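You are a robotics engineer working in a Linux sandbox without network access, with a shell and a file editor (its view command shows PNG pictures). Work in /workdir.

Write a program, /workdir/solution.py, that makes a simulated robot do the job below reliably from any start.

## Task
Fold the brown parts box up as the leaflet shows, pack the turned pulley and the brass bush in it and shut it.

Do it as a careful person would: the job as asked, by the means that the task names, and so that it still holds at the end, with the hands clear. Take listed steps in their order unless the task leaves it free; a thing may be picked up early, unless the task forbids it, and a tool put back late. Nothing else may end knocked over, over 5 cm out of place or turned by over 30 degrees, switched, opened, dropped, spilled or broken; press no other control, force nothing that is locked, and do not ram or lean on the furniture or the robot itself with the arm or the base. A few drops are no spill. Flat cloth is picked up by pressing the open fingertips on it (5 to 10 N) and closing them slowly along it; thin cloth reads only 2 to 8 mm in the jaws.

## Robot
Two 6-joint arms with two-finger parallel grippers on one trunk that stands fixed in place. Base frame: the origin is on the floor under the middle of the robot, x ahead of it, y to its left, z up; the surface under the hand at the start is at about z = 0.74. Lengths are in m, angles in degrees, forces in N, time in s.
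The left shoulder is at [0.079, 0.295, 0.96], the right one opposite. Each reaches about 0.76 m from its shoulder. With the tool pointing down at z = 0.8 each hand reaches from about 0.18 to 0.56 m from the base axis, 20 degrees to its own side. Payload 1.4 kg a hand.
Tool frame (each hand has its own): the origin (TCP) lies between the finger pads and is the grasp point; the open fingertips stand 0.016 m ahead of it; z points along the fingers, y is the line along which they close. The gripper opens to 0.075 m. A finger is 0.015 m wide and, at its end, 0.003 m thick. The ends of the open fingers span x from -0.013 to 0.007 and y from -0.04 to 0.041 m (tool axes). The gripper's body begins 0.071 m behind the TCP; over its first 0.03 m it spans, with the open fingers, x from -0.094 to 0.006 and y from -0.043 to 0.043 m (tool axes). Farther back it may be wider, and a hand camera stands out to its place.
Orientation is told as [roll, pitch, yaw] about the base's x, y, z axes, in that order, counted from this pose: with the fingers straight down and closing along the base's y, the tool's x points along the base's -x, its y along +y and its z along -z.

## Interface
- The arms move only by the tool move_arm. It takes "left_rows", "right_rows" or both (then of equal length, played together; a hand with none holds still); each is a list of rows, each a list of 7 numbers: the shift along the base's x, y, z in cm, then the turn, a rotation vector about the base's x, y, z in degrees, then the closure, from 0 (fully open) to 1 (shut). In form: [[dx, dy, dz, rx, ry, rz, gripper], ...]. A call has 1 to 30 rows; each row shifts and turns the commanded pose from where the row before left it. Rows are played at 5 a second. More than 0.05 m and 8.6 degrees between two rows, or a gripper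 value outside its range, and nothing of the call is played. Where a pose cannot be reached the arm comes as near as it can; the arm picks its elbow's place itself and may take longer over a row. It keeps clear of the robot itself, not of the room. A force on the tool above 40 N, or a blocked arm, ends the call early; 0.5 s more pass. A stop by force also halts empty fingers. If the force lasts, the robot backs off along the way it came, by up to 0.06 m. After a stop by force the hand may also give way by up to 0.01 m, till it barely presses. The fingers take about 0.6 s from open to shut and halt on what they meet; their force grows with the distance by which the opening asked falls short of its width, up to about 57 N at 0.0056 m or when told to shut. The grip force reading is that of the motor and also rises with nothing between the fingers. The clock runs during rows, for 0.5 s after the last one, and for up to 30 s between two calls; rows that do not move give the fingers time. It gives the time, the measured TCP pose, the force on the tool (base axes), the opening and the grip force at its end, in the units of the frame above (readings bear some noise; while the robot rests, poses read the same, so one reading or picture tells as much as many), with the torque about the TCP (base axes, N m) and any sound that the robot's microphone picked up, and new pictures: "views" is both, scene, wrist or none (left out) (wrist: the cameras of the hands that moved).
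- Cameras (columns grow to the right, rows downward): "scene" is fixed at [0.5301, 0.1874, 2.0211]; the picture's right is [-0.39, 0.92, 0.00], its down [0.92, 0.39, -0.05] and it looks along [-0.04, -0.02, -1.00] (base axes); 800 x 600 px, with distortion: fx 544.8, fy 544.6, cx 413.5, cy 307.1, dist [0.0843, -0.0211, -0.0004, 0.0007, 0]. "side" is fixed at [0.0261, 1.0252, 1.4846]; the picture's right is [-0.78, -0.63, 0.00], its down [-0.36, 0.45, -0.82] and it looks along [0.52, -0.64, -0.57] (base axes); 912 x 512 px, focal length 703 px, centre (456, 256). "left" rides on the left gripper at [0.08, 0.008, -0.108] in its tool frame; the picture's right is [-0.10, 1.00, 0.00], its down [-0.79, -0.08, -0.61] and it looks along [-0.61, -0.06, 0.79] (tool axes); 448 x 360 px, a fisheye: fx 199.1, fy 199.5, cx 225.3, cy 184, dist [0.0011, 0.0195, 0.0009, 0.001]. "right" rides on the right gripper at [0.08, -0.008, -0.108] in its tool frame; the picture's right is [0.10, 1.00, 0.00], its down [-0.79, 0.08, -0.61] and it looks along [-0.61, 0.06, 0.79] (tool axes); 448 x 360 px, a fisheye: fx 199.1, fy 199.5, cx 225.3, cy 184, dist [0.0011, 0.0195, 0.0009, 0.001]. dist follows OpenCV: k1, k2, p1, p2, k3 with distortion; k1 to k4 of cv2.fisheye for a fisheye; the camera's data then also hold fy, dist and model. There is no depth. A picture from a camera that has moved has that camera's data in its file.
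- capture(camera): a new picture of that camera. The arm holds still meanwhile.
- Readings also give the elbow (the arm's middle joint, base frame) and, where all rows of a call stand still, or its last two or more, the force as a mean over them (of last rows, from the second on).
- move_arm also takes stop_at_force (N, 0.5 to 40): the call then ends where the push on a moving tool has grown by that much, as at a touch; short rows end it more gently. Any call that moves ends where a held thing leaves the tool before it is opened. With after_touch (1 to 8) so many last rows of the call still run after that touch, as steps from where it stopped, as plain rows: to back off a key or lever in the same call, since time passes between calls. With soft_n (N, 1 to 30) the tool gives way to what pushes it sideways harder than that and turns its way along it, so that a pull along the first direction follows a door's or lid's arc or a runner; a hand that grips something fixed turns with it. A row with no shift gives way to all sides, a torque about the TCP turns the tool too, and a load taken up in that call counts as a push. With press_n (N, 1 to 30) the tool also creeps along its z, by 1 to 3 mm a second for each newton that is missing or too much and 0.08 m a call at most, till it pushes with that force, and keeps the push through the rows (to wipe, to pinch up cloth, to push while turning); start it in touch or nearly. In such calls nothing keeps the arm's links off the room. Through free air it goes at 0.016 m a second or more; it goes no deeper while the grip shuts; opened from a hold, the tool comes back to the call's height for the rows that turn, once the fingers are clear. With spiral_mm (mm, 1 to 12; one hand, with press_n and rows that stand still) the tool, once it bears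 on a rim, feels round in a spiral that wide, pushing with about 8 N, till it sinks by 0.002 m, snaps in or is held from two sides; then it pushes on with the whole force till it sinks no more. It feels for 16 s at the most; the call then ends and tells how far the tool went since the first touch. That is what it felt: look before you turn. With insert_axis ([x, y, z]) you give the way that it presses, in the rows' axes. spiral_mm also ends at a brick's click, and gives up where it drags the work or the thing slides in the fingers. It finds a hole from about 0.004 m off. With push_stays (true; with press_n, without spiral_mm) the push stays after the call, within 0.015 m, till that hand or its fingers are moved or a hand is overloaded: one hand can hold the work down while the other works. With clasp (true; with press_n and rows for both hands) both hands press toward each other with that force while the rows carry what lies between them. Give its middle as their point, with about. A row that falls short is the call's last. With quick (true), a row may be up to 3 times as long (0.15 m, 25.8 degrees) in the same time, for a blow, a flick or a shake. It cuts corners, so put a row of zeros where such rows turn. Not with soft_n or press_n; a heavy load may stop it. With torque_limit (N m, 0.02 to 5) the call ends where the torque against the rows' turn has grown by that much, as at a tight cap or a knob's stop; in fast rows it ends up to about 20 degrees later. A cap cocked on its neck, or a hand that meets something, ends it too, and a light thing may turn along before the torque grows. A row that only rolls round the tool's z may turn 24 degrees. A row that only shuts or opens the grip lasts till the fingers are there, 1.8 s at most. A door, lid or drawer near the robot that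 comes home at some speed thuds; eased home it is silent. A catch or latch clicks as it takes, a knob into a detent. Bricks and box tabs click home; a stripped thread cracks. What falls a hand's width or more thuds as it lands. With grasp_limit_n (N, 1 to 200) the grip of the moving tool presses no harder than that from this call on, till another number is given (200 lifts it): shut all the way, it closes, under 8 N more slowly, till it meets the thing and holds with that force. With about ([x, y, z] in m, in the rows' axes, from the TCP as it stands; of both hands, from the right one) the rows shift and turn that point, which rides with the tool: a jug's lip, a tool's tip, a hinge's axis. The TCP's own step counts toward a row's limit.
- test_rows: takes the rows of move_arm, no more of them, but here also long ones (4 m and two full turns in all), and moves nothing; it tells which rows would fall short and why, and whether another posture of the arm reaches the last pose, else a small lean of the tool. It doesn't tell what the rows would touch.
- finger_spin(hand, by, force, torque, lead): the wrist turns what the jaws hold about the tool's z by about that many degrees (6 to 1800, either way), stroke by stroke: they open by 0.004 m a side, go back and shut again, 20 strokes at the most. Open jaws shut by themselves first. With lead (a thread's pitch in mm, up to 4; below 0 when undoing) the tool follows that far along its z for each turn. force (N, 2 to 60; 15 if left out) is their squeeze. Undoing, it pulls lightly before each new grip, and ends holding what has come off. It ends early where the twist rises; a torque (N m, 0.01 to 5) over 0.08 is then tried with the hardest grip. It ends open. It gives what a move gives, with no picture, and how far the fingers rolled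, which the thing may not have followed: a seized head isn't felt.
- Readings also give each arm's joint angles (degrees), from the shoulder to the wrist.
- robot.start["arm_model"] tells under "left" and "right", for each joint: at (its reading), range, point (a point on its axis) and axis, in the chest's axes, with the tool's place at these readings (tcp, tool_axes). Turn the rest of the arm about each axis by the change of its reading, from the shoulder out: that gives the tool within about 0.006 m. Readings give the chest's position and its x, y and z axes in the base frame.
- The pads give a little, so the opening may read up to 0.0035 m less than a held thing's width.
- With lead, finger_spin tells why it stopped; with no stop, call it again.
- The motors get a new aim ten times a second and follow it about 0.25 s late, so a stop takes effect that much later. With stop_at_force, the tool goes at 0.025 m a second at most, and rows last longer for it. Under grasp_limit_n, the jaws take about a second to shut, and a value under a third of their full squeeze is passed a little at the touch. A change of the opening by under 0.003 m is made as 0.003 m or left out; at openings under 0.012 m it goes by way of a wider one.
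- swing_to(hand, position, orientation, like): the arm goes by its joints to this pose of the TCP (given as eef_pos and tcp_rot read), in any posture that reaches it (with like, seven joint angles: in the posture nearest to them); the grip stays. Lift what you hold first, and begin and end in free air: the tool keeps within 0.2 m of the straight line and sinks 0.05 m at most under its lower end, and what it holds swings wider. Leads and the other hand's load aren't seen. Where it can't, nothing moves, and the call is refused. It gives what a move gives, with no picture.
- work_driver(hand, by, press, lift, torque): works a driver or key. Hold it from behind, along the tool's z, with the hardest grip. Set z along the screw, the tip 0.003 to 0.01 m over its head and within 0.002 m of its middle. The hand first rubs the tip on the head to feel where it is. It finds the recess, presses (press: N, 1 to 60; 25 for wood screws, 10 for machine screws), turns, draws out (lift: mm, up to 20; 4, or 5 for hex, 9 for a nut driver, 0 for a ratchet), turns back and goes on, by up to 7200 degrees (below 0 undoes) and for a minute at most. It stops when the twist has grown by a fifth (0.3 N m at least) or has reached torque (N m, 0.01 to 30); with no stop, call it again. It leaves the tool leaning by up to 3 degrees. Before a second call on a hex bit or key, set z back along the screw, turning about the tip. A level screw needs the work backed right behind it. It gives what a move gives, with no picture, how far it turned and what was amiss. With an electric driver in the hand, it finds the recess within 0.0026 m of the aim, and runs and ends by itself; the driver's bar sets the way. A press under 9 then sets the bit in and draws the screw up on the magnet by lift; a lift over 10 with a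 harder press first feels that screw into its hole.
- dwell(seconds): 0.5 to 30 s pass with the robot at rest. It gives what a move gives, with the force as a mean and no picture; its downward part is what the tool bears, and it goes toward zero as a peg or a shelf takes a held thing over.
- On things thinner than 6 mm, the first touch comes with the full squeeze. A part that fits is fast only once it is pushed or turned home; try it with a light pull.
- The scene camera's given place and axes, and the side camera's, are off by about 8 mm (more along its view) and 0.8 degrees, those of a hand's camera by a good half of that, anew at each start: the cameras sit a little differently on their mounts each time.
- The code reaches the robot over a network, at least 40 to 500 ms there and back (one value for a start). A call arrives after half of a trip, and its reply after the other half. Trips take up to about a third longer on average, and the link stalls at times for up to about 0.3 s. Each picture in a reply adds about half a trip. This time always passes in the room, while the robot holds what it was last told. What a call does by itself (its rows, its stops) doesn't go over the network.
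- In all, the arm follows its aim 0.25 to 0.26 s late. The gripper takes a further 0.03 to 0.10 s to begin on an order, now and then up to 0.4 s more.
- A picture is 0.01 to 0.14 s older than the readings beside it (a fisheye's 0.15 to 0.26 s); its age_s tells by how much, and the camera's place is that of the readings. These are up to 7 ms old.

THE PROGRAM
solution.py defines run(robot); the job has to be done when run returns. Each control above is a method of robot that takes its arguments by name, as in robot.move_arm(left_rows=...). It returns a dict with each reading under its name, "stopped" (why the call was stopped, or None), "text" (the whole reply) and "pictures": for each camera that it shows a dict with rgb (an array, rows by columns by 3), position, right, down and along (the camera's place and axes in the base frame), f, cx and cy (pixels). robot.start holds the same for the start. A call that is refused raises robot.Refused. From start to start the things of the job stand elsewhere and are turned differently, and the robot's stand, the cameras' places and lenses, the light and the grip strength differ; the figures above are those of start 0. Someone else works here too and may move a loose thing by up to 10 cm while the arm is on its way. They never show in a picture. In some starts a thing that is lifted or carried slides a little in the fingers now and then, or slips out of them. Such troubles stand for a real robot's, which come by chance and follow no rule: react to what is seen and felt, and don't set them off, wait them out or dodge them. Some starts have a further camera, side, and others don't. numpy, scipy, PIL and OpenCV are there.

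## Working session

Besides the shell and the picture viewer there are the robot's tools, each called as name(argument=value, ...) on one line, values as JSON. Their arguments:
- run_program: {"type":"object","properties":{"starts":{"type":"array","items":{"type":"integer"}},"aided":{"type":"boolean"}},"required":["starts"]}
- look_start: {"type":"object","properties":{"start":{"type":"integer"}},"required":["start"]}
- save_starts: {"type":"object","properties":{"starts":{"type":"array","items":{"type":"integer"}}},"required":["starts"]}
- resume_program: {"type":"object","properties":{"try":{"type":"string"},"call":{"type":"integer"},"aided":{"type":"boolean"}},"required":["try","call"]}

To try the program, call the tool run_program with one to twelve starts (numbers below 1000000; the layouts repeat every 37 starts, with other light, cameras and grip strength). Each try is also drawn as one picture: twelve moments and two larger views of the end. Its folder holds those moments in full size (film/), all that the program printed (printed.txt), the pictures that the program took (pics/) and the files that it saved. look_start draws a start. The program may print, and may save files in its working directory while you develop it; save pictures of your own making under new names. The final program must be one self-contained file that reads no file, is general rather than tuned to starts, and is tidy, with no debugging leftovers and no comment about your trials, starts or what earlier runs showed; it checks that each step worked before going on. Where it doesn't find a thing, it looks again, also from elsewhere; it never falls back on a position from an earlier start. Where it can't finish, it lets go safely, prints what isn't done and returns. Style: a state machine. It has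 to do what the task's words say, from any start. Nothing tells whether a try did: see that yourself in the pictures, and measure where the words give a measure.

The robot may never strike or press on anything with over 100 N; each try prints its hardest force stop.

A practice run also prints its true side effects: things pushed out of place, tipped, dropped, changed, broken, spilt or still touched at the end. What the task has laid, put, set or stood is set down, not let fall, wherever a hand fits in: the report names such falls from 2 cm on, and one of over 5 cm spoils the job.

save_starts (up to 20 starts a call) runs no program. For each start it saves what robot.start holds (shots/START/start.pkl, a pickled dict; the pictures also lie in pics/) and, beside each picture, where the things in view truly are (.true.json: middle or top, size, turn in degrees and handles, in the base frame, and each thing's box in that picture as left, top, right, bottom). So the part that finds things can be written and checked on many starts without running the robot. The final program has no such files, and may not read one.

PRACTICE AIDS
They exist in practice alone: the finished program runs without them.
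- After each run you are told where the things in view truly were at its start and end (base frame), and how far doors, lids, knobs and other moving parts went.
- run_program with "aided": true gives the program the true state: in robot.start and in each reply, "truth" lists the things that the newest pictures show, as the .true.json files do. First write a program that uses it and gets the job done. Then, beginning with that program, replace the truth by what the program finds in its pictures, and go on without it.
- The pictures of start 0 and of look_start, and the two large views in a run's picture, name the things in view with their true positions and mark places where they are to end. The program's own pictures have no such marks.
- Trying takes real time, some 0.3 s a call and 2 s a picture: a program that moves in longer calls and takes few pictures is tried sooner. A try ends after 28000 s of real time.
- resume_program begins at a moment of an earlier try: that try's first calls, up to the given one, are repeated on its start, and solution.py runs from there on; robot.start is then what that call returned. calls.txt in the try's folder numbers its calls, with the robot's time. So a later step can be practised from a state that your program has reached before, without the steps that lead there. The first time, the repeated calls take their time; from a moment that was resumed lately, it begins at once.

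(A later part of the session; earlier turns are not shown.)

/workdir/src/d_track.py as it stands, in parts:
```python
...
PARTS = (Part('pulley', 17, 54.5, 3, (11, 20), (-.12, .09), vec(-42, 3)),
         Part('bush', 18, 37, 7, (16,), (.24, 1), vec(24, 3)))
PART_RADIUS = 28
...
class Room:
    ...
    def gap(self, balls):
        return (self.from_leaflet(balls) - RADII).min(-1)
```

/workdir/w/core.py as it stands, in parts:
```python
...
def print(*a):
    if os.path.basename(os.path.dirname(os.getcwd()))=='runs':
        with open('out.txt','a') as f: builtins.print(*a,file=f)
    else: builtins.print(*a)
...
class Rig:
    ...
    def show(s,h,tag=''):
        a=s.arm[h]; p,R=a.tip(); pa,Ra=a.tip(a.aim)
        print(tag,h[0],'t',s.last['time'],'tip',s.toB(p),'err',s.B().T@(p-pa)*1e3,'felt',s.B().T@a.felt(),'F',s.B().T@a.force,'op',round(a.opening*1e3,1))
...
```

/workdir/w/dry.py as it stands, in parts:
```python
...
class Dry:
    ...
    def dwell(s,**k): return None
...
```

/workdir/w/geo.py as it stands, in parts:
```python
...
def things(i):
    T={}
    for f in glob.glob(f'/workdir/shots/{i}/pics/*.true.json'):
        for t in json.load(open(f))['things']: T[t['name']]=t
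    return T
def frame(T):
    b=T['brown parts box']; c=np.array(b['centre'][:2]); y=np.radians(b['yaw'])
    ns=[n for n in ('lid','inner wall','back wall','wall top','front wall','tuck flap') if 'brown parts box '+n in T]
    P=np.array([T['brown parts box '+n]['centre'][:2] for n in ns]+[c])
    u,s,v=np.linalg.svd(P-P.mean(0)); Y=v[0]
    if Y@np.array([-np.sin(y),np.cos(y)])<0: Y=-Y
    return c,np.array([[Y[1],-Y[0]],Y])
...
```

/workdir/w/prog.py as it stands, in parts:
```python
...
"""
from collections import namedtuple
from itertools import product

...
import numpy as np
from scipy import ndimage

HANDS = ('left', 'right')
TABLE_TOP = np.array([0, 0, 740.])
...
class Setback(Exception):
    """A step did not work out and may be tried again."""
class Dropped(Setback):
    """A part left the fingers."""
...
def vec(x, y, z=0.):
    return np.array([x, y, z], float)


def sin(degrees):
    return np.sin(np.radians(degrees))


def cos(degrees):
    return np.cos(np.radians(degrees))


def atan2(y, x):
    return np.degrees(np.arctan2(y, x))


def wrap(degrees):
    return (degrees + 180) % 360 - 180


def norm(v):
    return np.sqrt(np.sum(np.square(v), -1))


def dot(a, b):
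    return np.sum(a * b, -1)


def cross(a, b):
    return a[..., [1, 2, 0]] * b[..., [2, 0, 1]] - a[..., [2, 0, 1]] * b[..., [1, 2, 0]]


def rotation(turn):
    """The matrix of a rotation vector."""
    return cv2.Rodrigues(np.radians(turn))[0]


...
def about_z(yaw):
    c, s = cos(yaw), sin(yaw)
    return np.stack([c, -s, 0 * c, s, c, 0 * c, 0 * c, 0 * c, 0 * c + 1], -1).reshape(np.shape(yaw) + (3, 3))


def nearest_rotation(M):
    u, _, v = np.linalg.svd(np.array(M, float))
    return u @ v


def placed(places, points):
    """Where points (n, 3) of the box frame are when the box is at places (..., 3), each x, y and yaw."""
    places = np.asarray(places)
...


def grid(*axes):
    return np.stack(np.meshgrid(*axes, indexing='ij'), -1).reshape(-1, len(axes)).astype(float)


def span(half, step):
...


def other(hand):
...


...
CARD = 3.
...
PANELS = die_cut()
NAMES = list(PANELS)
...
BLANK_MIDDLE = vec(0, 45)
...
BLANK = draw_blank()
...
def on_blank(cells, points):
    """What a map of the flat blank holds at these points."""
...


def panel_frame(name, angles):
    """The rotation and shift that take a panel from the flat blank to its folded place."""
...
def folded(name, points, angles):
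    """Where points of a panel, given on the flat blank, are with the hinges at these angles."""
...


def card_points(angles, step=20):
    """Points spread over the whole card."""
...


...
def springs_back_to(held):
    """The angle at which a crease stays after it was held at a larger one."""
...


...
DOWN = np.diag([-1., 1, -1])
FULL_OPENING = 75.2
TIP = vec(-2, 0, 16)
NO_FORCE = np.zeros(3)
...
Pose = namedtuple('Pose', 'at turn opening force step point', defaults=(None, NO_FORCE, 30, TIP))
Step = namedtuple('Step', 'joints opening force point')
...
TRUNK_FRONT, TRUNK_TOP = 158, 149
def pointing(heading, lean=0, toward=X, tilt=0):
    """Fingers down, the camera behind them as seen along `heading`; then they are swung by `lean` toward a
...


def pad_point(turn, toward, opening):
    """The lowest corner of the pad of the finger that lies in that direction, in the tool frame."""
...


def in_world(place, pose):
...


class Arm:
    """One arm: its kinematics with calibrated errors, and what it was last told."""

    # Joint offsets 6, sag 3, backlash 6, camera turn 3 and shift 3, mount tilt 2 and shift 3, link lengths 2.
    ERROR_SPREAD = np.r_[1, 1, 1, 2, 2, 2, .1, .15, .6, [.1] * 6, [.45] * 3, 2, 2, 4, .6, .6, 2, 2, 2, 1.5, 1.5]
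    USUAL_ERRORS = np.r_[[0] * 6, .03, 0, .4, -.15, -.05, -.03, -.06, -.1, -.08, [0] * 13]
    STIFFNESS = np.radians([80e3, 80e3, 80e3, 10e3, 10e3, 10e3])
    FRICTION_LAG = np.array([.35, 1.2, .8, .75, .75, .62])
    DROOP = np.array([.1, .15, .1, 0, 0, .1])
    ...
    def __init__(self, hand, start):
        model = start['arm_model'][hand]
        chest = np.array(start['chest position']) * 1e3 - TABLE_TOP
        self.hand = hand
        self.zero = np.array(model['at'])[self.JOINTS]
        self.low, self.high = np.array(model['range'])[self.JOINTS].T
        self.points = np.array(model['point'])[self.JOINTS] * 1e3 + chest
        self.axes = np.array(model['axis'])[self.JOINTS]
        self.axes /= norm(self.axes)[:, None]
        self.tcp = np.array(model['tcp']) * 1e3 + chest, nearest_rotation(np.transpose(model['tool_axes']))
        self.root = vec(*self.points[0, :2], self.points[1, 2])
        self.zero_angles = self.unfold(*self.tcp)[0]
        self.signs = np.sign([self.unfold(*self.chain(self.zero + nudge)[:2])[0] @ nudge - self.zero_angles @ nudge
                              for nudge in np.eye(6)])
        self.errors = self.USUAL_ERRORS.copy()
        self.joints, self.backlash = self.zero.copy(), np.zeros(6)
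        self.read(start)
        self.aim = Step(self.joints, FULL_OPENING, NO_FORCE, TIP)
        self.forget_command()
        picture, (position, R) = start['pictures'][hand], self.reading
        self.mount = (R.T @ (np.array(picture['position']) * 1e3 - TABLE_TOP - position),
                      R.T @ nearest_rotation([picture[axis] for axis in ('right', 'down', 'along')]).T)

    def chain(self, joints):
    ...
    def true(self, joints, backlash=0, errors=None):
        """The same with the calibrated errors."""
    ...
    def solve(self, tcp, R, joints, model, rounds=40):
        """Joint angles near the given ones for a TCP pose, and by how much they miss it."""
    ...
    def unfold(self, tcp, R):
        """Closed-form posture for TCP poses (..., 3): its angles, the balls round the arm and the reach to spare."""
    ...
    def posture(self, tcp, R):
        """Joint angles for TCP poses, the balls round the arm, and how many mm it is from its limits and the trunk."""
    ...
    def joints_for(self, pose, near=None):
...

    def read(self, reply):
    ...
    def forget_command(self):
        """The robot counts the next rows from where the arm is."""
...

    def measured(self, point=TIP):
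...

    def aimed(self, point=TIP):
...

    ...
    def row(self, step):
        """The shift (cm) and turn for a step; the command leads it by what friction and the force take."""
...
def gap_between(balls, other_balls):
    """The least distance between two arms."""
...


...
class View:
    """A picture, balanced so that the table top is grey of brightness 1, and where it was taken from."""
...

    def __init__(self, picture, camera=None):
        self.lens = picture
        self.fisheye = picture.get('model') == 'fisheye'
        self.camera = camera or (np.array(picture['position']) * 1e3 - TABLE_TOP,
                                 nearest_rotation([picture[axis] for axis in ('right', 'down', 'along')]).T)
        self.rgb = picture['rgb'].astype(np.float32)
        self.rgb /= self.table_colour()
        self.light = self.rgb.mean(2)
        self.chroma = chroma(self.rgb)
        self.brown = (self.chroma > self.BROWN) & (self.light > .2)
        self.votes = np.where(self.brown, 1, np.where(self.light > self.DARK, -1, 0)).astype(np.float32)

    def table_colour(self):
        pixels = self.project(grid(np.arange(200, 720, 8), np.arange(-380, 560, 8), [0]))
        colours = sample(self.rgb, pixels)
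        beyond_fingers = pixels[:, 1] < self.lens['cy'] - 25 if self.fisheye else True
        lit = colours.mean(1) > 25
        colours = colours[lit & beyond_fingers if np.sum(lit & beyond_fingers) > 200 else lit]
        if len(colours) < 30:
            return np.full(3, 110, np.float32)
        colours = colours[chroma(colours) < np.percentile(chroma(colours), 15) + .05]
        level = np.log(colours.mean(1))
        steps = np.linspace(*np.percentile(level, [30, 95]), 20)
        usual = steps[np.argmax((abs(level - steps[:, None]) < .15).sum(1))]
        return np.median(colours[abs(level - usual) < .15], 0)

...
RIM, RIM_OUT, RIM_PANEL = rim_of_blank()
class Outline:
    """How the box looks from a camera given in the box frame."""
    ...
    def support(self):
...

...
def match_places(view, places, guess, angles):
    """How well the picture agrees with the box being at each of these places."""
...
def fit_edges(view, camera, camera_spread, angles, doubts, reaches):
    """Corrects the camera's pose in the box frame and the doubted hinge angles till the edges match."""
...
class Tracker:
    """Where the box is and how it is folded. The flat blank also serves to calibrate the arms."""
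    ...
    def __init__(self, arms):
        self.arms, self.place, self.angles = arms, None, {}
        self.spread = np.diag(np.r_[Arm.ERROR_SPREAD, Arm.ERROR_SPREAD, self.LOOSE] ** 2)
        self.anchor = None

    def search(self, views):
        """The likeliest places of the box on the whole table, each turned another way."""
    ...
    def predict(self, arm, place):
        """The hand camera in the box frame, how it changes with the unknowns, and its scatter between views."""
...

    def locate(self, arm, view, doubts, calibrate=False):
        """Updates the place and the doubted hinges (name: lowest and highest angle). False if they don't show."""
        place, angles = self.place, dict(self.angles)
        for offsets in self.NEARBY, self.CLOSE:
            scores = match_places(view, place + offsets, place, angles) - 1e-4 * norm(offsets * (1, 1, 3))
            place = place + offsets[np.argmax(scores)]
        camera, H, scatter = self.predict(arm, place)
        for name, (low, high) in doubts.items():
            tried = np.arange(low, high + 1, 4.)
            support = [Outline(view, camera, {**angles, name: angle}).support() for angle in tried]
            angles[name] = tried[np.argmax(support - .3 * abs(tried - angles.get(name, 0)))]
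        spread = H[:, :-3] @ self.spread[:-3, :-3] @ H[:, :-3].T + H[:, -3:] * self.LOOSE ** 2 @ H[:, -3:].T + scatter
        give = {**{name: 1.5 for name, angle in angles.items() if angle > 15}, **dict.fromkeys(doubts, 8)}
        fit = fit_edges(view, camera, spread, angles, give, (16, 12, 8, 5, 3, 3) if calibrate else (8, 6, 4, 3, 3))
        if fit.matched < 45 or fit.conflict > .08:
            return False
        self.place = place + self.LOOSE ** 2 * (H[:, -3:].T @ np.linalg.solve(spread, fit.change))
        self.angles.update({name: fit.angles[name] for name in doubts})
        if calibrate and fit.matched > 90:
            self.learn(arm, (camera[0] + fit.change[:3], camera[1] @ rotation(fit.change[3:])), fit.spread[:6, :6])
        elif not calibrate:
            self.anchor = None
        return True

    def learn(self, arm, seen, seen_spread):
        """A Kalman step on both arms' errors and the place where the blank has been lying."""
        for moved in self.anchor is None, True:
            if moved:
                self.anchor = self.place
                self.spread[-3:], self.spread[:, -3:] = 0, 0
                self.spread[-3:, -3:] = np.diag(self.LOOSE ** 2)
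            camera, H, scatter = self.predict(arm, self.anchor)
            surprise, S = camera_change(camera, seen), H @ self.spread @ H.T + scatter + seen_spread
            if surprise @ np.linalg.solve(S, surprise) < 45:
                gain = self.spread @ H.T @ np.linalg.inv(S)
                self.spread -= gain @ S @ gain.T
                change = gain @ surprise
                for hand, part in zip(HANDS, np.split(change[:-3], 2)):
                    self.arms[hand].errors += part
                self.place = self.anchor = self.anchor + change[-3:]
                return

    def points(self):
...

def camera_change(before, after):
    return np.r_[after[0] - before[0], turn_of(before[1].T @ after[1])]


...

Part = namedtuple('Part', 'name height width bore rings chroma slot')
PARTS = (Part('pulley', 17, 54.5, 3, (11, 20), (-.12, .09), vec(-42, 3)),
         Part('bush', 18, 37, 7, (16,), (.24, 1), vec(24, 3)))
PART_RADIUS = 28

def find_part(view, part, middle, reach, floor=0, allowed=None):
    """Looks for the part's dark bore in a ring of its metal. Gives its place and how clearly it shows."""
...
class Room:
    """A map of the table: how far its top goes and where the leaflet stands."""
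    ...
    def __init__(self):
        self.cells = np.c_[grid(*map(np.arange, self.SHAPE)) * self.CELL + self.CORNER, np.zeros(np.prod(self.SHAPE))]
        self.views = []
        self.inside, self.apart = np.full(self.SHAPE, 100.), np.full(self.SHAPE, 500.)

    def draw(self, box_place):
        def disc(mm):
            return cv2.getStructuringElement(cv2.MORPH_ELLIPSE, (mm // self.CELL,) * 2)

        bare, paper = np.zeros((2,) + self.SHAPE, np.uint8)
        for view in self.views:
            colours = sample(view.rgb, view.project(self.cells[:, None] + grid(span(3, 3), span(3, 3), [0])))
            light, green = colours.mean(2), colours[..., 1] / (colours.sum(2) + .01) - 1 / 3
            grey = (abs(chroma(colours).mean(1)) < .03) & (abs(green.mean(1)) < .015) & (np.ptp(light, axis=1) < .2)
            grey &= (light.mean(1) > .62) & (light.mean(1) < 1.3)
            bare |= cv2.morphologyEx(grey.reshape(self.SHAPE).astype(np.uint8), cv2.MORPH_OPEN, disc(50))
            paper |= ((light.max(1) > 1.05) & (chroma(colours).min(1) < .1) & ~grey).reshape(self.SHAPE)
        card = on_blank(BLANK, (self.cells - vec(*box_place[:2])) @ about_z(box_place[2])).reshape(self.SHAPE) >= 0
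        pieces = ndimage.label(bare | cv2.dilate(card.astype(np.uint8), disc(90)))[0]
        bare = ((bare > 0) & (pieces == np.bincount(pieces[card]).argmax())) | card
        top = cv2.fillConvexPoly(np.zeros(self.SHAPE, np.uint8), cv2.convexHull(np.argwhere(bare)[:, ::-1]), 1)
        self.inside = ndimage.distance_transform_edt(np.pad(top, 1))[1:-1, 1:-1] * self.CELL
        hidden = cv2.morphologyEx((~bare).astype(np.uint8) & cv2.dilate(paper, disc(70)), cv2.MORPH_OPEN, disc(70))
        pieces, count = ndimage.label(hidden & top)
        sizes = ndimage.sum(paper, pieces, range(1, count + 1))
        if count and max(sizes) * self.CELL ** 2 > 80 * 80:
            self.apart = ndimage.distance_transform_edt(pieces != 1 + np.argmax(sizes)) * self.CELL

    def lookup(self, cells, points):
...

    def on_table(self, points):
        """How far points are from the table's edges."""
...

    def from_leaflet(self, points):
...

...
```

View /workdir/w/m.png

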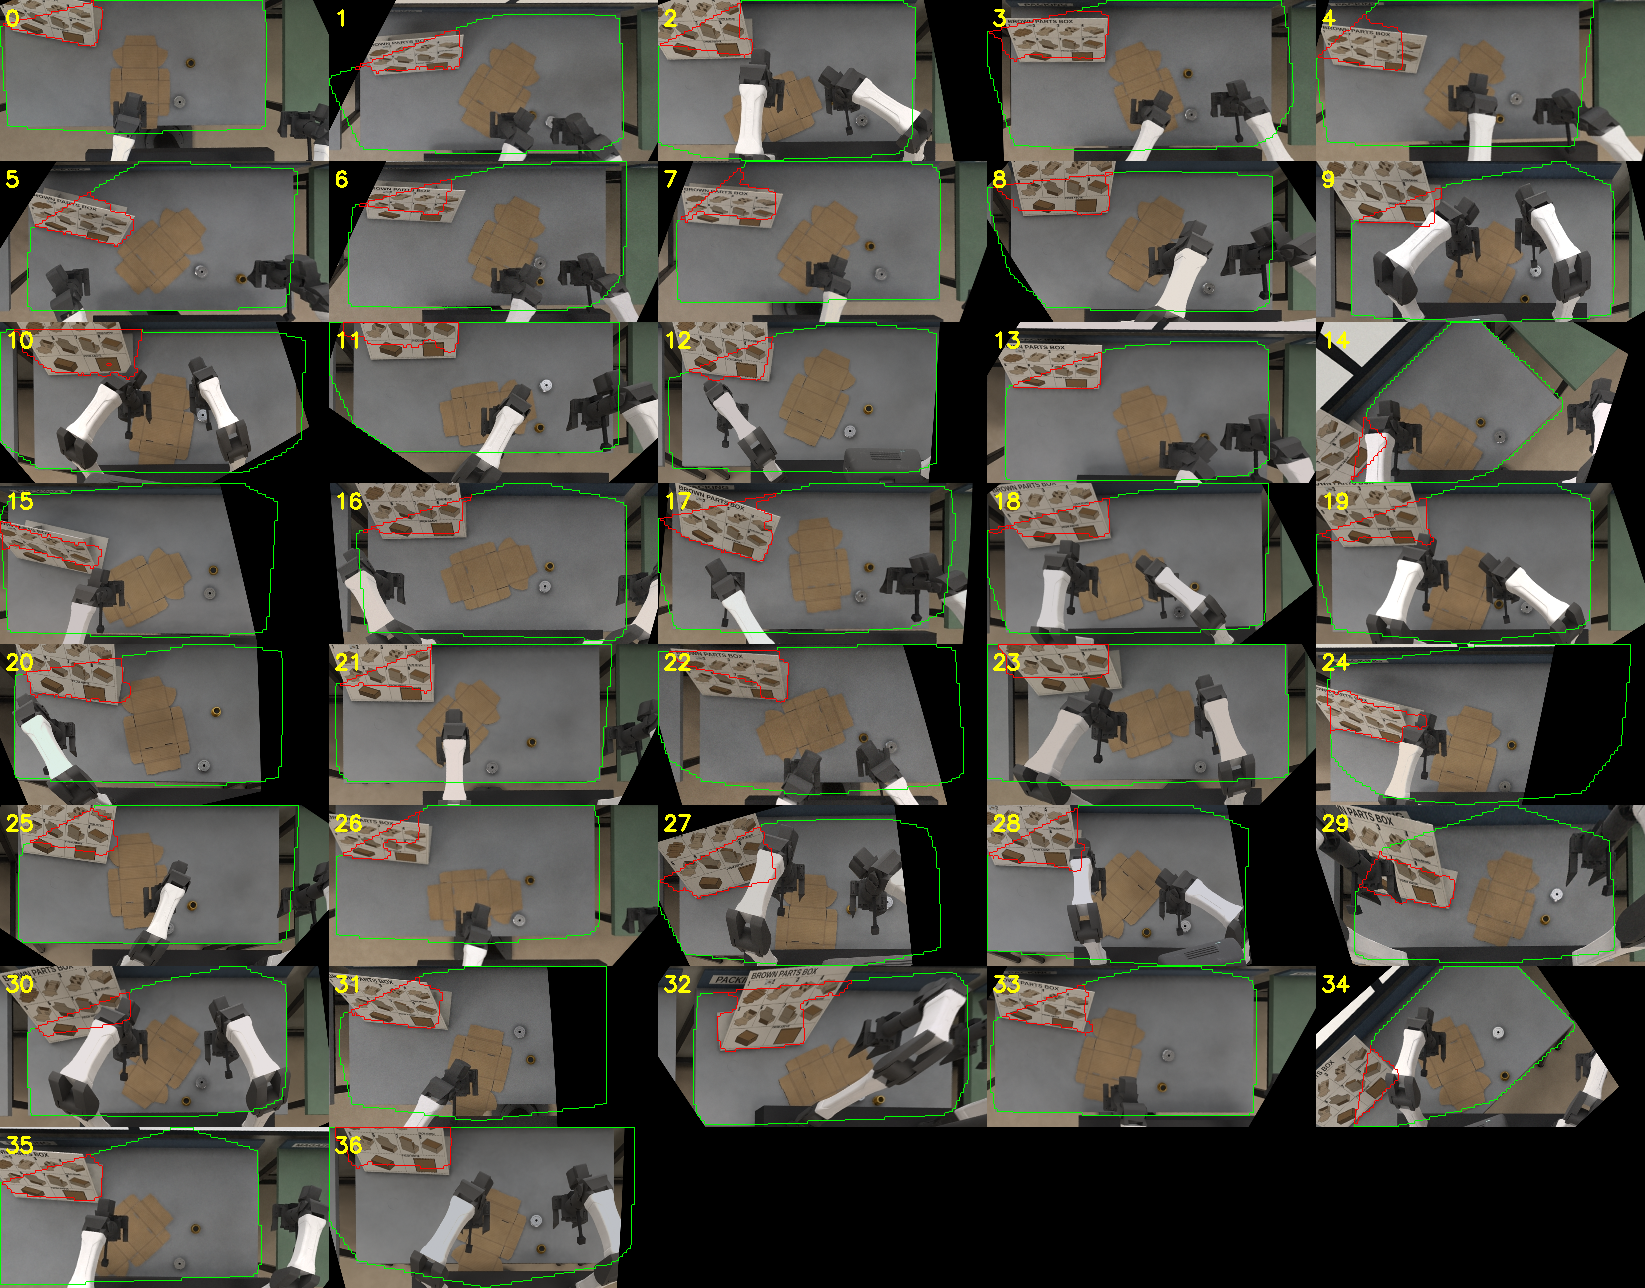

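```bash
cd /workdir && sed -i 's/(16,), (.24, 1)/(16,), (.17, 1)/' src/d_track.py && cat > src/e_rig.py <<'E'
# ---------------------------------------------------------------- moving

def raised(pose, height, **changes):
    return pose._replace(at=pose.at + height * Z, force=NO_FORCE, **changes)


def azimuth(arm, at):
    return atan2(at[..., 1] - arm.root[1], at[..., 0] - arm.root[0])


def outward(arm, at, tilt=0, spin=0, lean=0, opening=None):
    """A world pose in which the hand faces away from its shoulder, or is spun or leant from there."""
    heading = azimuth(arm, at)
    ahead, aside = about_z(heading).T[:2]
    turn = rotation(cross(ahead, Z) * tilt) @ pointing(heading + spin, lean, aside)
    return Pose(at, turn, opening)


class Rig:
    """Plays the moves of both arms and finds free ways for them."""

    def __init__(self, robot, room):
        self.robot, self.room = robot, room
        self.arms = {hand: Arm(hand, robot.start) for hand in HANDS}
        self.carrying, self.heard, self.slack = False, '', set()
        self.clutter = np.empty((0, 3))

    def take(self, reply):
        for arm in self.arms.values():
            arm.read(reply)
        self.heard += ''.join(line for line in reply['text'].splitlines() if line.startswith('heard'))
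        if reply.get('stopped'):
            self.slack = set(HANDS)
            for arm in self.arms.values():
                arm.forget_command()
        return reply

    def play(self, hand, steps, rest=0, resumes=4, **options):
        """Sends steps as rows. A hand whose command a stop has reset takes up its last aim again."""
        arm, steps = self.arms[hand], steps + steps[-1:] * rest
        hands, self.slack = self.slack | {hand}, set()
        rows, origins = {name: [] for name in hands}, []
        for number, step in enumerate(steps):
            moves = {name: self.arms[name].row(step if name == hand else self.arms[name].aim) for name in hands}
            parts = int(max(max(norm(move[:3]) / 4.9, norm(move[3:]) / 8.5) for move in moves.values())) + 1
            origins += [number] * parts
            for name, move in moves.items():
                grip = float(np.clip(1 - self.arms[name].aim.opening / FULL_OPENING, 0, 1))
                rows[name] += [[*map(float, move / parts), grip]] * parts
        for first in range(0, len(origins), 30):
            chunk = {name + '_rows': rows[name][first:first + 30] for name in hands}
            reply = self.take(self.robot.move_arm(**chunk, views='none', **options))
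            if reply['stopped']:
                nearest = min(origins[first:first + 30], key=lambda number: norm(steps[number].joints - arm.joints))
                arm.aim = steps[nearest]
                if 'held thing' in reply['stopped'] and self.carrying:
                    raise Dropped('the part slipped out of the fingers')
                if 'held thing' not in reply['stopped'] or not resumes:
                    raise Setback(reply['stopped'])
                return self.play(hand, steps[nearest:], 0, resumes - 1, **options)
            if 'out of reach' in reply['text']:
                self.resync(hand)
                raise Setback(f'the {hand} arm fell short')

    def resync(self, hand):
        """Makes the robot's command and this program's record of it agree again."""
        arm = self.arms[hand]
        position, R = arm.reading[0] + TABLE_TOP, arm.reading[1] @ DOWN
        angles = atan2(R[2, 1], R[2, 2]), atan2(-R[2, 0], np.hypot(*R[:2, 0])), atan2(R[1, 0], R[0, 0])
        arm.forget_command()
        arm.aim = arm.aim._replace(joints=arm.joints, force=NO_FORCE)
        self.take(self.robot.swing_to(hand=hand, position=(position / 1e3).tolist(), orientation=list(map(float, angles))))

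    def move(self, hand, poses, rest=0, **options):
        self.play(hand, self.arms[hand].steps(poses), rest, **options)

    def wait(self, seconds):
        self.take(self.robot.dwell(seconds=seconds))

    def picture(self, camera):
        return self.take(self.robot.capture(camera=camera))['pictures'][camera]

    def margin(self, hand, tcp, R):
        """How many mm TCP poses are from the arm's limits, the trunk and the leaflet; and the balls round the arm."""
        _, balls, margin = self.arms[hand].posture(tcp, R)
        return np.minimum(margin, self.room.gap(balls) - 10), balls

    def margin_of(self, hand, pose):
        return self.margin(hand, pose.at - pose.turn @ pose.point, pose.turn)[0]

    def clearance(self, hand, way):
        """The least distance to the other arm, the room and the clutter at each of these joint angles."""
        arm, partner = self.arms[hand], self.arms[other(hand)]
        tcp, R = map(np.array, zip(*(arm.true(joints)[:2] for joints in way)))
        margin, balls = self.margin(hand, tcp, R)
        apart = gap_between(balls, partner.unfold(*partner.true(partner.aim.joints)[:2])[1])
        tips = np.stack([tcp + R @ (TIP + (0, y, 0)) for y in (-38, 0, 38)], 1)
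        lowest = np.concatenate([tips, balls[:, 1:9], balls[:, 10:12]], 1)
        floor = lowest[..., 2].min(1) - 10
        if len(self.clutter):
            floor = np.minimum(floor, norm(lowest[:, :, None] - self.clutter).min((1, 2)) - 15)
        return np.minimum(np.minimum(margin + 10, apart), floor)

    def fly(self, hand, pose, rest=0):
        """Goes to a world pose in free air: up, across by the joints, and down."""
        arm = self.arms[hand]
        start, end = arm.aim.joints, arm.joints_for(pose)
        enough = min(25, *self.clearance(hand, [start, end]) - 4)
        best = -np.inf, None
        for vias in self.detours(arm, arm.aimed(pose.point), pose, start, end):
            stops = [start, *vias, end]
            way = [a + (b - a) * part for a, b in zip(stops, stops[1:]) if abs(b - a).max() > .01
                   for part in np.linspace(0, 1, int(abs(b - a).max() / 6) + 2)[1:]] or [end]
            best = max(best, (self.clearance(hand, way).min(), way), key=lambda entry: entry[0])
            if best[0] >= enough:
                break
        if best[0] < min(enough, 5):
            raise Setback(f'the {hand} hand finds no free way')
        openings = [arm.aim.opening] * (len(best[1]) // 3) + [arm.aim.opening if pose.opening is None else pose.opening]
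        self.play(hand, [Step(joints, openings[min(k, len(openings) - 1)], NO_FORCE, pose.point)
                         for k, joints in enumerate(best[1])], rest)

    @staticmethod
    def detours(arm, here, there, start, end):
        """Lists of joint angles to pass on the way, the shortest first."""
        yield []
        spin = np.eye(6)[5] * (end[5] - start[5])
        for height in 110, 170, 240, 310:
            try:
                up, down = (arm.joints_for(raised(pose, max(0, height - pose.at[2])), joints)
                            for pose, joints in ((here, start), (there, end)))
                aside = arm.joints_for(outward(arm, vec(arm.root[0] + 230, arm.root[1], height + 40)))
            except Setback:
                continue
            yield from ([up, down], [up, up + spin, down], [up, down - spin, down], [up, aside, down])

    def park(self, hand):
        arm, side = self.arms[hand], 1 if hand == 'left' else -1
        poses = [outward(arm, vec(x, side * y, z), opening=0)
                 for z in (170, 300) for x, y in ((290, 300), (250, 350), (230, 420))]
        self.fly(hand, next((pose for pose in poses if self.margin_of(hand, pose) > 10), poses[-3]))


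E
cat > src/f_poses.py <<'E'
# ---------------------------------------------------------------- poses at the box, in the box frame

SIDE_NAME = {-1: 'left', 1: 'right'}
END_NAME = {-1: 'front', 1: 'back'}
WALL_UP, WALL_TOP, WALL_MIDDLE = 88, 61, -57.5


def pressing(x, y, turn, z=CARD):
    return Pose(vec(x, y, z), turn, 0)


def jaws(front, lean, opening, force=NO_FORCE, step=8):
    """Jaws that open along Y and point toward +Y by `lean`, with the front finger's tip at a point."""
    return Pose(front + vec(0, cos(lean), sin(lean)) * opening / 2, pointing(0, lean, Y), opening, force, step)


def pinch(name, point, along, angles, flip, opening=0, step=15):
    """The pads on both faces of a panel, at a point and pointing in a direction given on the flat blank."""
    R, shift = panel_frame(name, angles)
    y, z = flip * R[:, 2], R @ along
    return Pose(R @ vec(*point, CARD / 2) + shift, np.column_stack([cross(y, z), y, z]), opening, step=step)


def ear_pinch(sx, sy, angle, flip, opening=0, lift=0, side=WALL_UP):
    name = f'{SIDE_NAME[sx]} {END_NAME[sy]} ear'
    return pinch(name, (sx * (127 + lift), sy * 96.3), -sx * X, {name: angle, PANELS[name].parent: side}, flip, opening)


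def ear_holder(sx, sy):
    return pressing(-70 * sx, -100 * sy, pointing(90 - 90 * sx, tilt=20))


def wall_pinch(sx, flip, opening=0, lift=0):
    name = SIDE_NAME[sx] + ' side'
    return pinch(name, (sx * (128 + lift), 0), -sx * X, {name: 90}, flip, opening)


def flap_pinch(back_wall, flap, opening, out=0):
    angles = {'back wall': back_wall, 'flap': min(flap, 120 - back_wall)}
    return pinch('flap', (0, 264.5 + out), -Y, angles, 1, opening, 12)


def lid_push(back_wall, lid, force=0., gap=0):
    """Shut fingers behind the lid, near its far end."""
    angles, turn = {'back wall': back_wall, 'lid': lid}, pointing(0, 38, -Y)
    _, along, across = panel_frame('lid', angles)[0].T
    inward = -turn[:, 2] if back_wall + lid < 52 else along
    at = folded('lid', vec(0, 232.5), angles) - 21 * inward - (2 + gap) * across
    drag = along * np.interp(back_wall, [30, 70], [2, 0]) * (force > 0)
    return Pose(np.maximum(at, (-np.inf, -np.inf, 2)), turn, 0, across * force - drag, 14)


class Fold:
    """Poses of one fingertip that raises a panel lying on the table about its hinge."""

    OPENING, POKE_LEAN = 37.6, 9

    def __init__(self, name, length, heading, holder, end, lean=25, tilt=0, jam=0, hinge=None):
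        self.name, self.length, self.heading, self.holder, self.end = name, length, heading, holder, end
        self.lean, self.tilt, self.jam, self.out = lean, tilt, jam, PANELS[name].out
        self.hinge = vec(*PANELS[name].hinge[:2]) if hinge is None else hinge

    def ray(self, angle):
        return self.out * cos(angle) + Z * sin(angle)

    def polar(self, at):
        return np.hypot((at - self.hinge) @ self.out, at[2]), atan2(at[2], (at - self.hinge) @ self.out)

    def pose(self, at, lean, force=NO_FORCE, step=8, tilt=0):
        turn = pointing(self.heading, lean, -self.out, tilt)
        return Pose(at, turn, self.OPENING, force, step, pad_point(turn, self.out, self.OPENING))

    def beyond(self, distance, height, lean=POKE_LEAN, force=NO_FORCE, step=5):
        return self.pose(self.hinge + self.out * (self.length + distance) + Z * height, lean, force, step)

    def poke(self, angle, push, lift, grow=0):
        """The pad pressed against the cut edge, which it takes along by friction."""
        at = self.hinge + self.ray(angle) * (self.length + grow * angle / 60)
        lean = self.POKE_LEAN - .4 * max(0, angle - 30)
        return self.pose(at, lean, lift * self.ray(angle + 90) - push * self.ray(angle), 6)

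    def push(self, angle, start=9, load=1, gap=0):
        """The fingertip under the raised edge, then behind the panel."""
        along, across = self.ray(angle), self.ray(angle + 90)
        under = max(0, self.length * sin(min(start, 14)) - 1) / cos(self.lean)
        depth = np.interp(angle, [40, 80], [under, 12])
        clear = CARD / 2 + gap + 3 * max(0, sin(angle - 90 + self.lean))
        at = self.hinge + Z * CARD / 2 + along * self.length - across * clear - depth * self.ray(max(angle, 90 - self.lean))
        bending = 150 * np.radians(.4 * angle + 8) / (self.length - depth) * np.clip((angle - start) / 15, 0, 1)
        force = across * (bending + self.jam * max(0, angle - 131)) - along * np.interp(angle, [40, 70, 100], [5, 2, 0])
        return self.pose(at, self.lean, load * force, 8, self.tilt * np.interp(angle, [40, 100], [0, 1]))

    def key_poses(self):
        return [self.beyond(12, 0), self.beyond(8, 0, self.lean), self.push(90), self.push(self.end)]


SIDES = {SIDE_NAME[sx]: Fold(SIDE_NAME[sx] + ' side', 58.2, 90, pressing(-52 * sx, 0, pointing(90, 12, sx * X)), 150,
                             jam=.5) for sx in (-1, 1)}
WINGS = {SIDE_NAME[sx]: Fold(SIDE_NAME[sx] + ' wing', 49.8, 90, pressing(-45 * sx, 180, pointing(90, 28, sx * X, 15)), 162,
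                             lean=28, tilt=15) for sx in (-1, 1)}
FLAP = Fold('flap', 50, 0, pressing(0, 152, pointing(0, 25, Y)), 103)
FRONT = Fold('inner wall', 60.6, 0, pressing(-25, 25, pointing(0, 18, -Y)), 85, lean=30, hinge=vec(0, -123))
ROLL_HOLDER = pressing(-25, 100, pointing(0, 15, -Y))
TOP_HOLDER = pressing(0, WALL_MIDDLE, pointing(0, 38, Y), WALL_TOP)
BACKSTOP = pressing(0, 62, pointing(0, 20, -Y), 0)


def curl(front_wall, wall_top):
    """One finger under the inner wall that lifts it and the front wall with it."""
    bend = min(front_wall, 20)
    angles = {'front wall': front_wall, 'wall top': wall_top + .45 * bend, 'inner wall': 1 + .4 * bend}
    _, along, across = panel_frame('inner wall', angles)[0].T
    inward = -along if sum(angles.values()) > 60 else FRONT.ray(60)
    at = folded('inner wall', vec(0, -183.6), angles) - 20 * inward
    return FRONT.pose(np.maximum(at, (-np.inf, -np.inf, 3)), FRONT.lean, across * 1.5 * (front_wall > 0))


def roll(front_wall, bend, lean, opening=None, load=1):
    """Jaws astride the front wall: the rear finger rolls the inner wall over, the front one backs the wall."""
    angles = {'front wall': front_wall, 'wall top': bend / 2, 'inner wall': bend / 2}
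    rear = folded('inner wall', vec(10, -161.4), angles)
    opening = opening or min(70, (rear[1] + 64.5) / cos(lean))
    force = panel_frame('inner wall', angles)[0][:, 2] * min(4, bend / 15 + 1) * load
    return jaws(rear - vec(0, cos(lean), sin(lean)) * opening, lean, opening, force, 6)


ROLL = [roll(*row) for row in (
    (45, 0, 30, 60), (60, 10, 30, 60), (72, 25, 30, 60), (78, 45, 30, 55), (80, 65, 30, 55), (82, 85, 30, 55),
    (85, 100, 30), (88, 112, 28), (90, 125, 24), (90, 140, 20), (90, 152, 14), (90, 162, 9), (90, 170, 5))]


def astride(height, opening, lean=0, force=NO_FORCE):
    """Jaws round the rolled front wall, the front finger against its outside."""
    return Pose(vec(10, -63.5 + max(opening, 11) / 2, height), pointing(0, lean, Y), opening, force, 4)


class Tuck:
    """Open jaws astride the flap's crease: the front tip bends the flap in, the rear one brings the lid down."""

    FLAP_ARM, LID_ARM, LID_LENGTH, LID_TORQUE = 30, 78, 113, 70

    def __init__(self, lid, flap):
        angles, give = {'back wall': 89, 'lid': lid, 'flap': flap}, vec(0, 2)
        self.front = folded('flap', vec(0, 232.5 + self.FLAP_ARM), angles) + give
        self.rear = folded('lid', vec(0, 119.6 + self.LID_ARM), angles) + give
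        _, self.along_flap, across_flap = panel_frame('flap', angles)[0].T
        self.across_lid, self.flap = panel_frame('lid', angles)[0][:, 2], flap
        push = np.interp(flap, [55, 70, 95, 120], [0, 55, 95, 105]) / self.FLAP_ARM
        self.on_flap = across_flap * push
        self.lacking = self.LID_TORQUE - push * (self.FLAP_ARM + self.LID_LENGTH * cos(flap))
        self.across_flap = across_flap

    def front_only(self, lean, opening, gap=0):
        force = self.on_flap + self.along_flap * self.lacking / (self.LID_LENGTH * sin(self.flap))
        return jaws(self.front - gap * self.across_flap, lean, opening, force * (gap == 0))

    def both(self):
        line = self.rear - self.front
        force = self.on_flap + self.across_lid * self.lacking / self.LID_ARM
        return jaws(self.front, atan2(line[2], line[1]), norm(line), force)

    def rear_only(self, lean, opening, force):
        return jaws(self.rear - vec(0, cos(lean), sin(lean)) * opening, lean, opening, force)


def part_slot(part, tilt, height=CARD):
    return Pose(part.slot + Z * (height + 4), pointing(0, tilt=tilt))


E
```

```text
(no output)
```

```bash
cd /workdir && python3 - <<'E'
import re
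s=open('src/d_track.py').read()
old=s[s.index("    def locate(self"):s.index("    def learn(self")]
new='''    def locate(self, view, guesses=({},), calibrate=False):
        """Updates the place, and the hinges for which angles are guessed. False if the box doesn't show."""
        place, arm = self.place, view.arm
        for offsets in self.NEARBY, self.CLOSE:
            scores = match_places(view, place + offsets, place, self.angles) - 1e-4 * distance(offsets, 0)
            place = place + offsets[np.argmax(scores)]
        camera, H, scatter = self.predict(arm, place)
        guess = max(guesses, key=lambda guess: Outline(view, camera, {**self.angles, **guess}).support()
                    - .3 * sum(abs(angle - self.angles.get(name, 0)) for name, angle in guess.items()))
        angles = {**self.angles, **guess}
        spread = H[:, :-3] @ self.spread[:-3, :-3] @ H[:, :-3].T + H[:, -3:] * self.LOOSE ** 2 @ H[:, -3:].T + scatter
        doubts = {**{name: 2 for name, angle in angles.items() if angle > 15}, **dict.fromkeys(guess, 8)}
        fit = fit_edges(view, camera, spread, angles, doubts, (16, 12, 8, 5, 3, 3) if calibrate else (8, 6, 4, 3, 3))
        if fit.matched < 45 or fit.conflict > .08:
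            return False
        self.place = place + self.LOOSE ** 2 * (H[:, -3:].T @ np.linalg.solve(spread, fit.change))
        self.angles.update({name: fit.angles[name] for name in guess})
        if not calibrate:
            self.anchor = None
        elif fit.matched > 90:
            self.learn(arm, (camera[0] + fit.change[:3], camera[1] @ rotation(fit.change[3:])), fit.spread[:6, :6])
        return True

'''
s=s.replace(old,new)
s=s.replace('''                self.place = self.anchor = self.anchor + change[-3:]
''','''                self.place = self.anchor = self.anchor + change[-3:]
                self.lessons[arm.hand] += 1
''').replace("        self.anchor = None\n\n    def search","        self.anchor, self.lessons = None, Counter()\n\n    def search")
s=s.replace('''def camera_change(''','''def between(ranges, step=4):
    """Guesses for hinges, from their lowest and highest angles."""
    return [dict(zip(ranges, angles)) for angles in product(*(range(low, high + 1, step) for low, high in ranges.values()))]


def camera_change(''')
s=s.replace("        self.views = []\n","").replace("def draw(self, box_place)","def draw(self, views, box_place)").replace("in self.views:","in views:")
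open('src/d_track.py','w').write(s)
s=open('src/c_view.py').read()
s=s.replace('''    def __init__(self, picture, camera=None):
        self.lens = picture
        self.fisheye = picture.get('model') == 'fisheye'
        self.camera = camera or (np.array(picture['position']) * 1e3 - TABLE_TOP,
                                 nearest_rotation([picture[axis] for axis in ('right', 'down', 'along')]).T)
''','''    def __init__(self, picture, arm=None):
        self.lens, self.arm = picture, copy(arm)
        self.fisheye = picture.get('model') == 'fisheye'
        self.camera = stated_camera(picture)
        self.refresh()
''').replace('''    def table_colour(self):''','''    def refresh(self):
        """Takes a hand camera's pose from its arm's latest calibration."""
        if self.arm:
            self.camera = self.arm.camera(self.arm.joints, self.arm.backlash)
        return self

    def table_colour(self):''')
open('src/c_view.py','w').write(s)
s=open('src/b_arm.py').read()
s=s.replace('''        picture, (position, R) = start['pictures'][hand], self.reading
        self.mount = (R.T @ (np.array(picture['position']) * 1e3 - TABLE_TOP - position),
                      R.T @ nearest_rotation([picture[axis] for axis in ('right', 'down', 'along')]).T)
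''','''        (eye, axes), (position, R) = stated_camera(start['pictures'][hand]), self.reading
        self.mount = R.T @ (eye - position), R.T @ axes
''').replace('''class Arm:''','''def stated_camera(picture):
    axes = nearest_rotation([picture[axis] for axis in ('right', 'down', 'along')]).T
    return np.array(picture['position']) * 1e3 - TABLE_TOP, axes


class Arm:''')
open('src/b_arm.py','w').write(s)
s=open('src/a_base.py').read()
s=s.replace("from collections import namedtuple\n","from collections import Counter, namedtuple\nfrom copy import copy\n")
s=s.replace('''def grid(''','''def distance(places, goal):
    """How far places are from a goal, with a degree counted as 2.5 mm."""
    offset = places - goal
    return np.hypot(norm(offset[..., :2]), 2.5 * wrap(offset[..., 2]))


def way_between(start, end, count):
    return start + np.linspace(0, 1, count)[:, None] * vec(*(end - start)[:2], wrap(end[2] - start[2]))


def grid(''')
open('src/a_base.py','w').write(s)
E
cat > src/g_plan.py <<'E'
# ---------------------------------------------------------------- where to work

Station = namedtuple('Station', 'usual moments card')
WALLED = {name: 90 for name in NAMES if name.endswith(('side', 'ear'))}
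ROLLED = {'front wall': 90, 'wall top': 82, 'inner wall': 98}


def stations():
    """For each stage: the box's usual place, the hands' most awkward poses there and the room the card takes."""
    def both(worker, holder, poses):
        return [{worker: pose, other(worker): holder} for pose in poses]

    def folding(folds):
        return [moment for hand, fold in folds.items() for moment in both(hand, fold.holder, fold.key_poses())]

    def facing(sx, sy, angle):
        return min((ear_pinch(sx, sy, angle, flip) for flip in (1, -1)), key=lambda pose: pose.turn[1, 0])

    def swept(angles):
        return np.vstack(placed(grid([0], [0], [-60, -40, -20, 0]), card_points(angles, 40)))

    ears = [moment for sx, sy in product((-1, 1), repeat=2)
            for moment in both(SIDE_NAME[sx], ear_holder(sx, sy), [facing(sx, sy, 0), facing(sx, sy, 145)])]
    front = (both('right', FRONT.holder, [FRONT.beyond(15, 0), curl(0, 40), curl(66, 40)])
             + both('right', ROLL_HOLDER, [ROLL[0], ROLL[7], astride(9, 0)]))
    lid = (folding({'left': FLAP}) + both('left', TOP_HOLDER, [flap_pinch(0, 55, 30, 50), lid_push(20, 0), lid_push(88, 40)])
           + both('right', BACKSTOP, [Tuck(55, 116).both(), Tuck(90, 90).rear_only(0, 40, NO_FORCE)])
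           + [{'right': part_slot(part, 15)} for part in PARTS])
    return {'sides': Station(vec(385, 0, -90), folding(SIDES), card_points({}, 40)),
            'ears': Station(vec(385, 0, -90), ears, card_points({'left side': 90, 'right side': 90}, 40)),
            'front': Station(vec(360, -60, 0), front, swept(WALLED)),
            'wings': Station(vec(285, 0, -90), folding(WINGS), card_points({**WALLED, **ROLLED}, 40)),
            'lid': Station(vec(355, -65, 0), lid, swept({**WALLED, **ROLLED}))}


STATIONS = stations()


def compose(places, offsets):
    """Places after moves that are given in the box frame."""
    return places + dot(about_z(places[..., 2]), offsets[..., None, :])


def push_choices():
    """Pushes of one fingertip on the flat blank's edge: the fingertip's way, and the blank's moves along it."""
    def covered(out, along):
        return on_blank(BLANK, RIM + out * RIM_OUT + along * cross(Z, RIM_OUT)) >= 0

    free = covered(-4, 11) & covered(-4, -11) & (norm(RIM_OUT) > 0)
    for out, along in product((6, 16, 30), (-12, 0, 12)):
        free &= ~covered(out, along)
    ways, moves, gyration = [], [], 135
    for point, out in zip(RIM[free][::3] * (1, 1, 0), RIM_OUT[free][::3]):
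        for slant, length in product((-12, 0, 12), (35, 70, 120, 170)):
            direction, lever = about_z(slant) @ -out, point - BLANK_MIDDLE
            rate = cross(lever, direction)[2] / gyration ** 2 + 1e-6
            pivot = BLANK_MIDDLE + cross(Z, direction) / rate
            turns = np.degrees(np.linspace(0, length, 5) * np.sign(rate) / norm(point - pivot))
            moves.append(pivot - about_z(turns) @ pivot + turns[:, None] * Z)
            ways.append([point + 20 * out, *placed(moves[-1], [point + 4 * out])[:, 0]])
    return np.array(ways), np.array(moves), RIM[free][::5]


class Planner:
    """Chooses places for the box and the parts, and ways to get them there."""

    OFFSETS = grid(span(140, 20), span(180, 20), span(50, 10))
    WAYS, MOVES, EDGE = push_choices()
    STANCES = [(hand, tilt, spin) for tilt in (0, 18, 35) for spin in (0, 65, -65) for hand in HANDS]

    def __init__(self, rig, room):
        self.rig, self.room = rig, room
        self.places = {}
        for name, station in STATIONS.items():
            places = station.usual + self.OFFSETS
            self.places[name] = places[np.argmin(self.shortfall(name, places) + .04 * distance(self.OFFSETS, 0))]
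        self.stances = np.zeros(room.SHAPE, int)
        for bit, (hand, tilt, spin) in enumerate(self.STANCES):
            self.stances |= (self.reach(hand, room.cells, tilt, spin) > 12).reshape(room.SHAPE) << bit

    def reach(self, hand, points, tilt, spin=0):
        """The margin of a hand that faces away from its shoulder with its tip at these points."""
        R = about_z(azimuth(self.rig.arms[hand], points)) @ rotation(-Y * tilt) @ pointing(spin)
        return self.rig.margin(hand, points - R @ TIP, R)[0]

    def margin(self, hand, pose, places):
        R = about_z(places[:, 2]) @ pose.turn
        return self.rig.margin(hand, placed(places, [pose.at])[:, 0] - R @ pose.point, R)

    def shortfall(self, name, places):
        """By how many mm a stage's work lacks room at each of these places."""
        station, reach, apart = STATIONS[name], np.inf, np.inf
        for moment in station.moments:
            margins, balls = zip(*(self.margin(hand, pose, places) for hand, pose in moment.items()))
            reach = np.minimum(reach, np.min(margins, 0))
            apart = np.minimum(apart, gap_between(*balls)) if len(balls) == 2 else apart
        touched = [pose.at for moment in station.moments for pose in moment.values() if pose.at[2] < 8]
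        footing = self.room.on_table(placed(places, touched + [vec(-30, 30), vec(30, 30)])).min(1)
        card = placed(places, station.card)
        trunk = (card[..., 0] - np.where(card[..., 2] > 15, TRUNK_FRONT, 90)).min(1)
        lacks = 12 - reach, 12 - apart, 25 - footing, 20 - self.room.from_leaflet(card).min(1), 15 - trunk
        return sum(np.maximum(lack, 0) for lack in lacks)

    def suits(self, name, place):
        here, there = self.shortfall(name, np.array([place, self.places[name]]))
        return here < there + 8 and distance(place, self.places[name]) < 35

    def push(self, place, goal, parts):
        """The first of a row of pushes that takes the flat blank to a goal: stance, fingertip's way, next place."""
        def leeway(places):
            edge = placed(places, self.EDGE)
            room = [self.room.from_leaflet(edge) - 25, edge[..., 0] - 100, *(norm(edge - at) - 50 for at in parts)]
            return np.minimum(np.min(room, (0, -1)), self.room.on_table(placed(places, [BLANK_MIDDLE]))[..., 0] - 90)

        beam, firsts, best = place[None], None, (np.inf, None)
        least = min(0, leeway(place) - 3)
        for depth in range(7):
            tips = placed(beam, self.WAYS.reshape(-1, 3)).reshape(len(beam), *self.WAYS.shape)
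            stances = np.bitwise_and.reduce(self.room.lookup(self.stances, tips), -1)
            good = (stances > 0) & (self.room.on_table(tips).min(-1) > 15)
            for at in parts:
                good &= norm(tips - at).min(-1) > 55
            origin, choice = np.nonzero(good)
            places = compose(beam[origin, None], self.MOVES[choice][:, [2, 4]])
            cost = distance(places[:, 1], goal) + np.where(leeway(places).min(1) < least, np.inf, 0)
            order = np.argsort(cost)[:np.isfinite(cost).sum()]
            if not len(order):
                break
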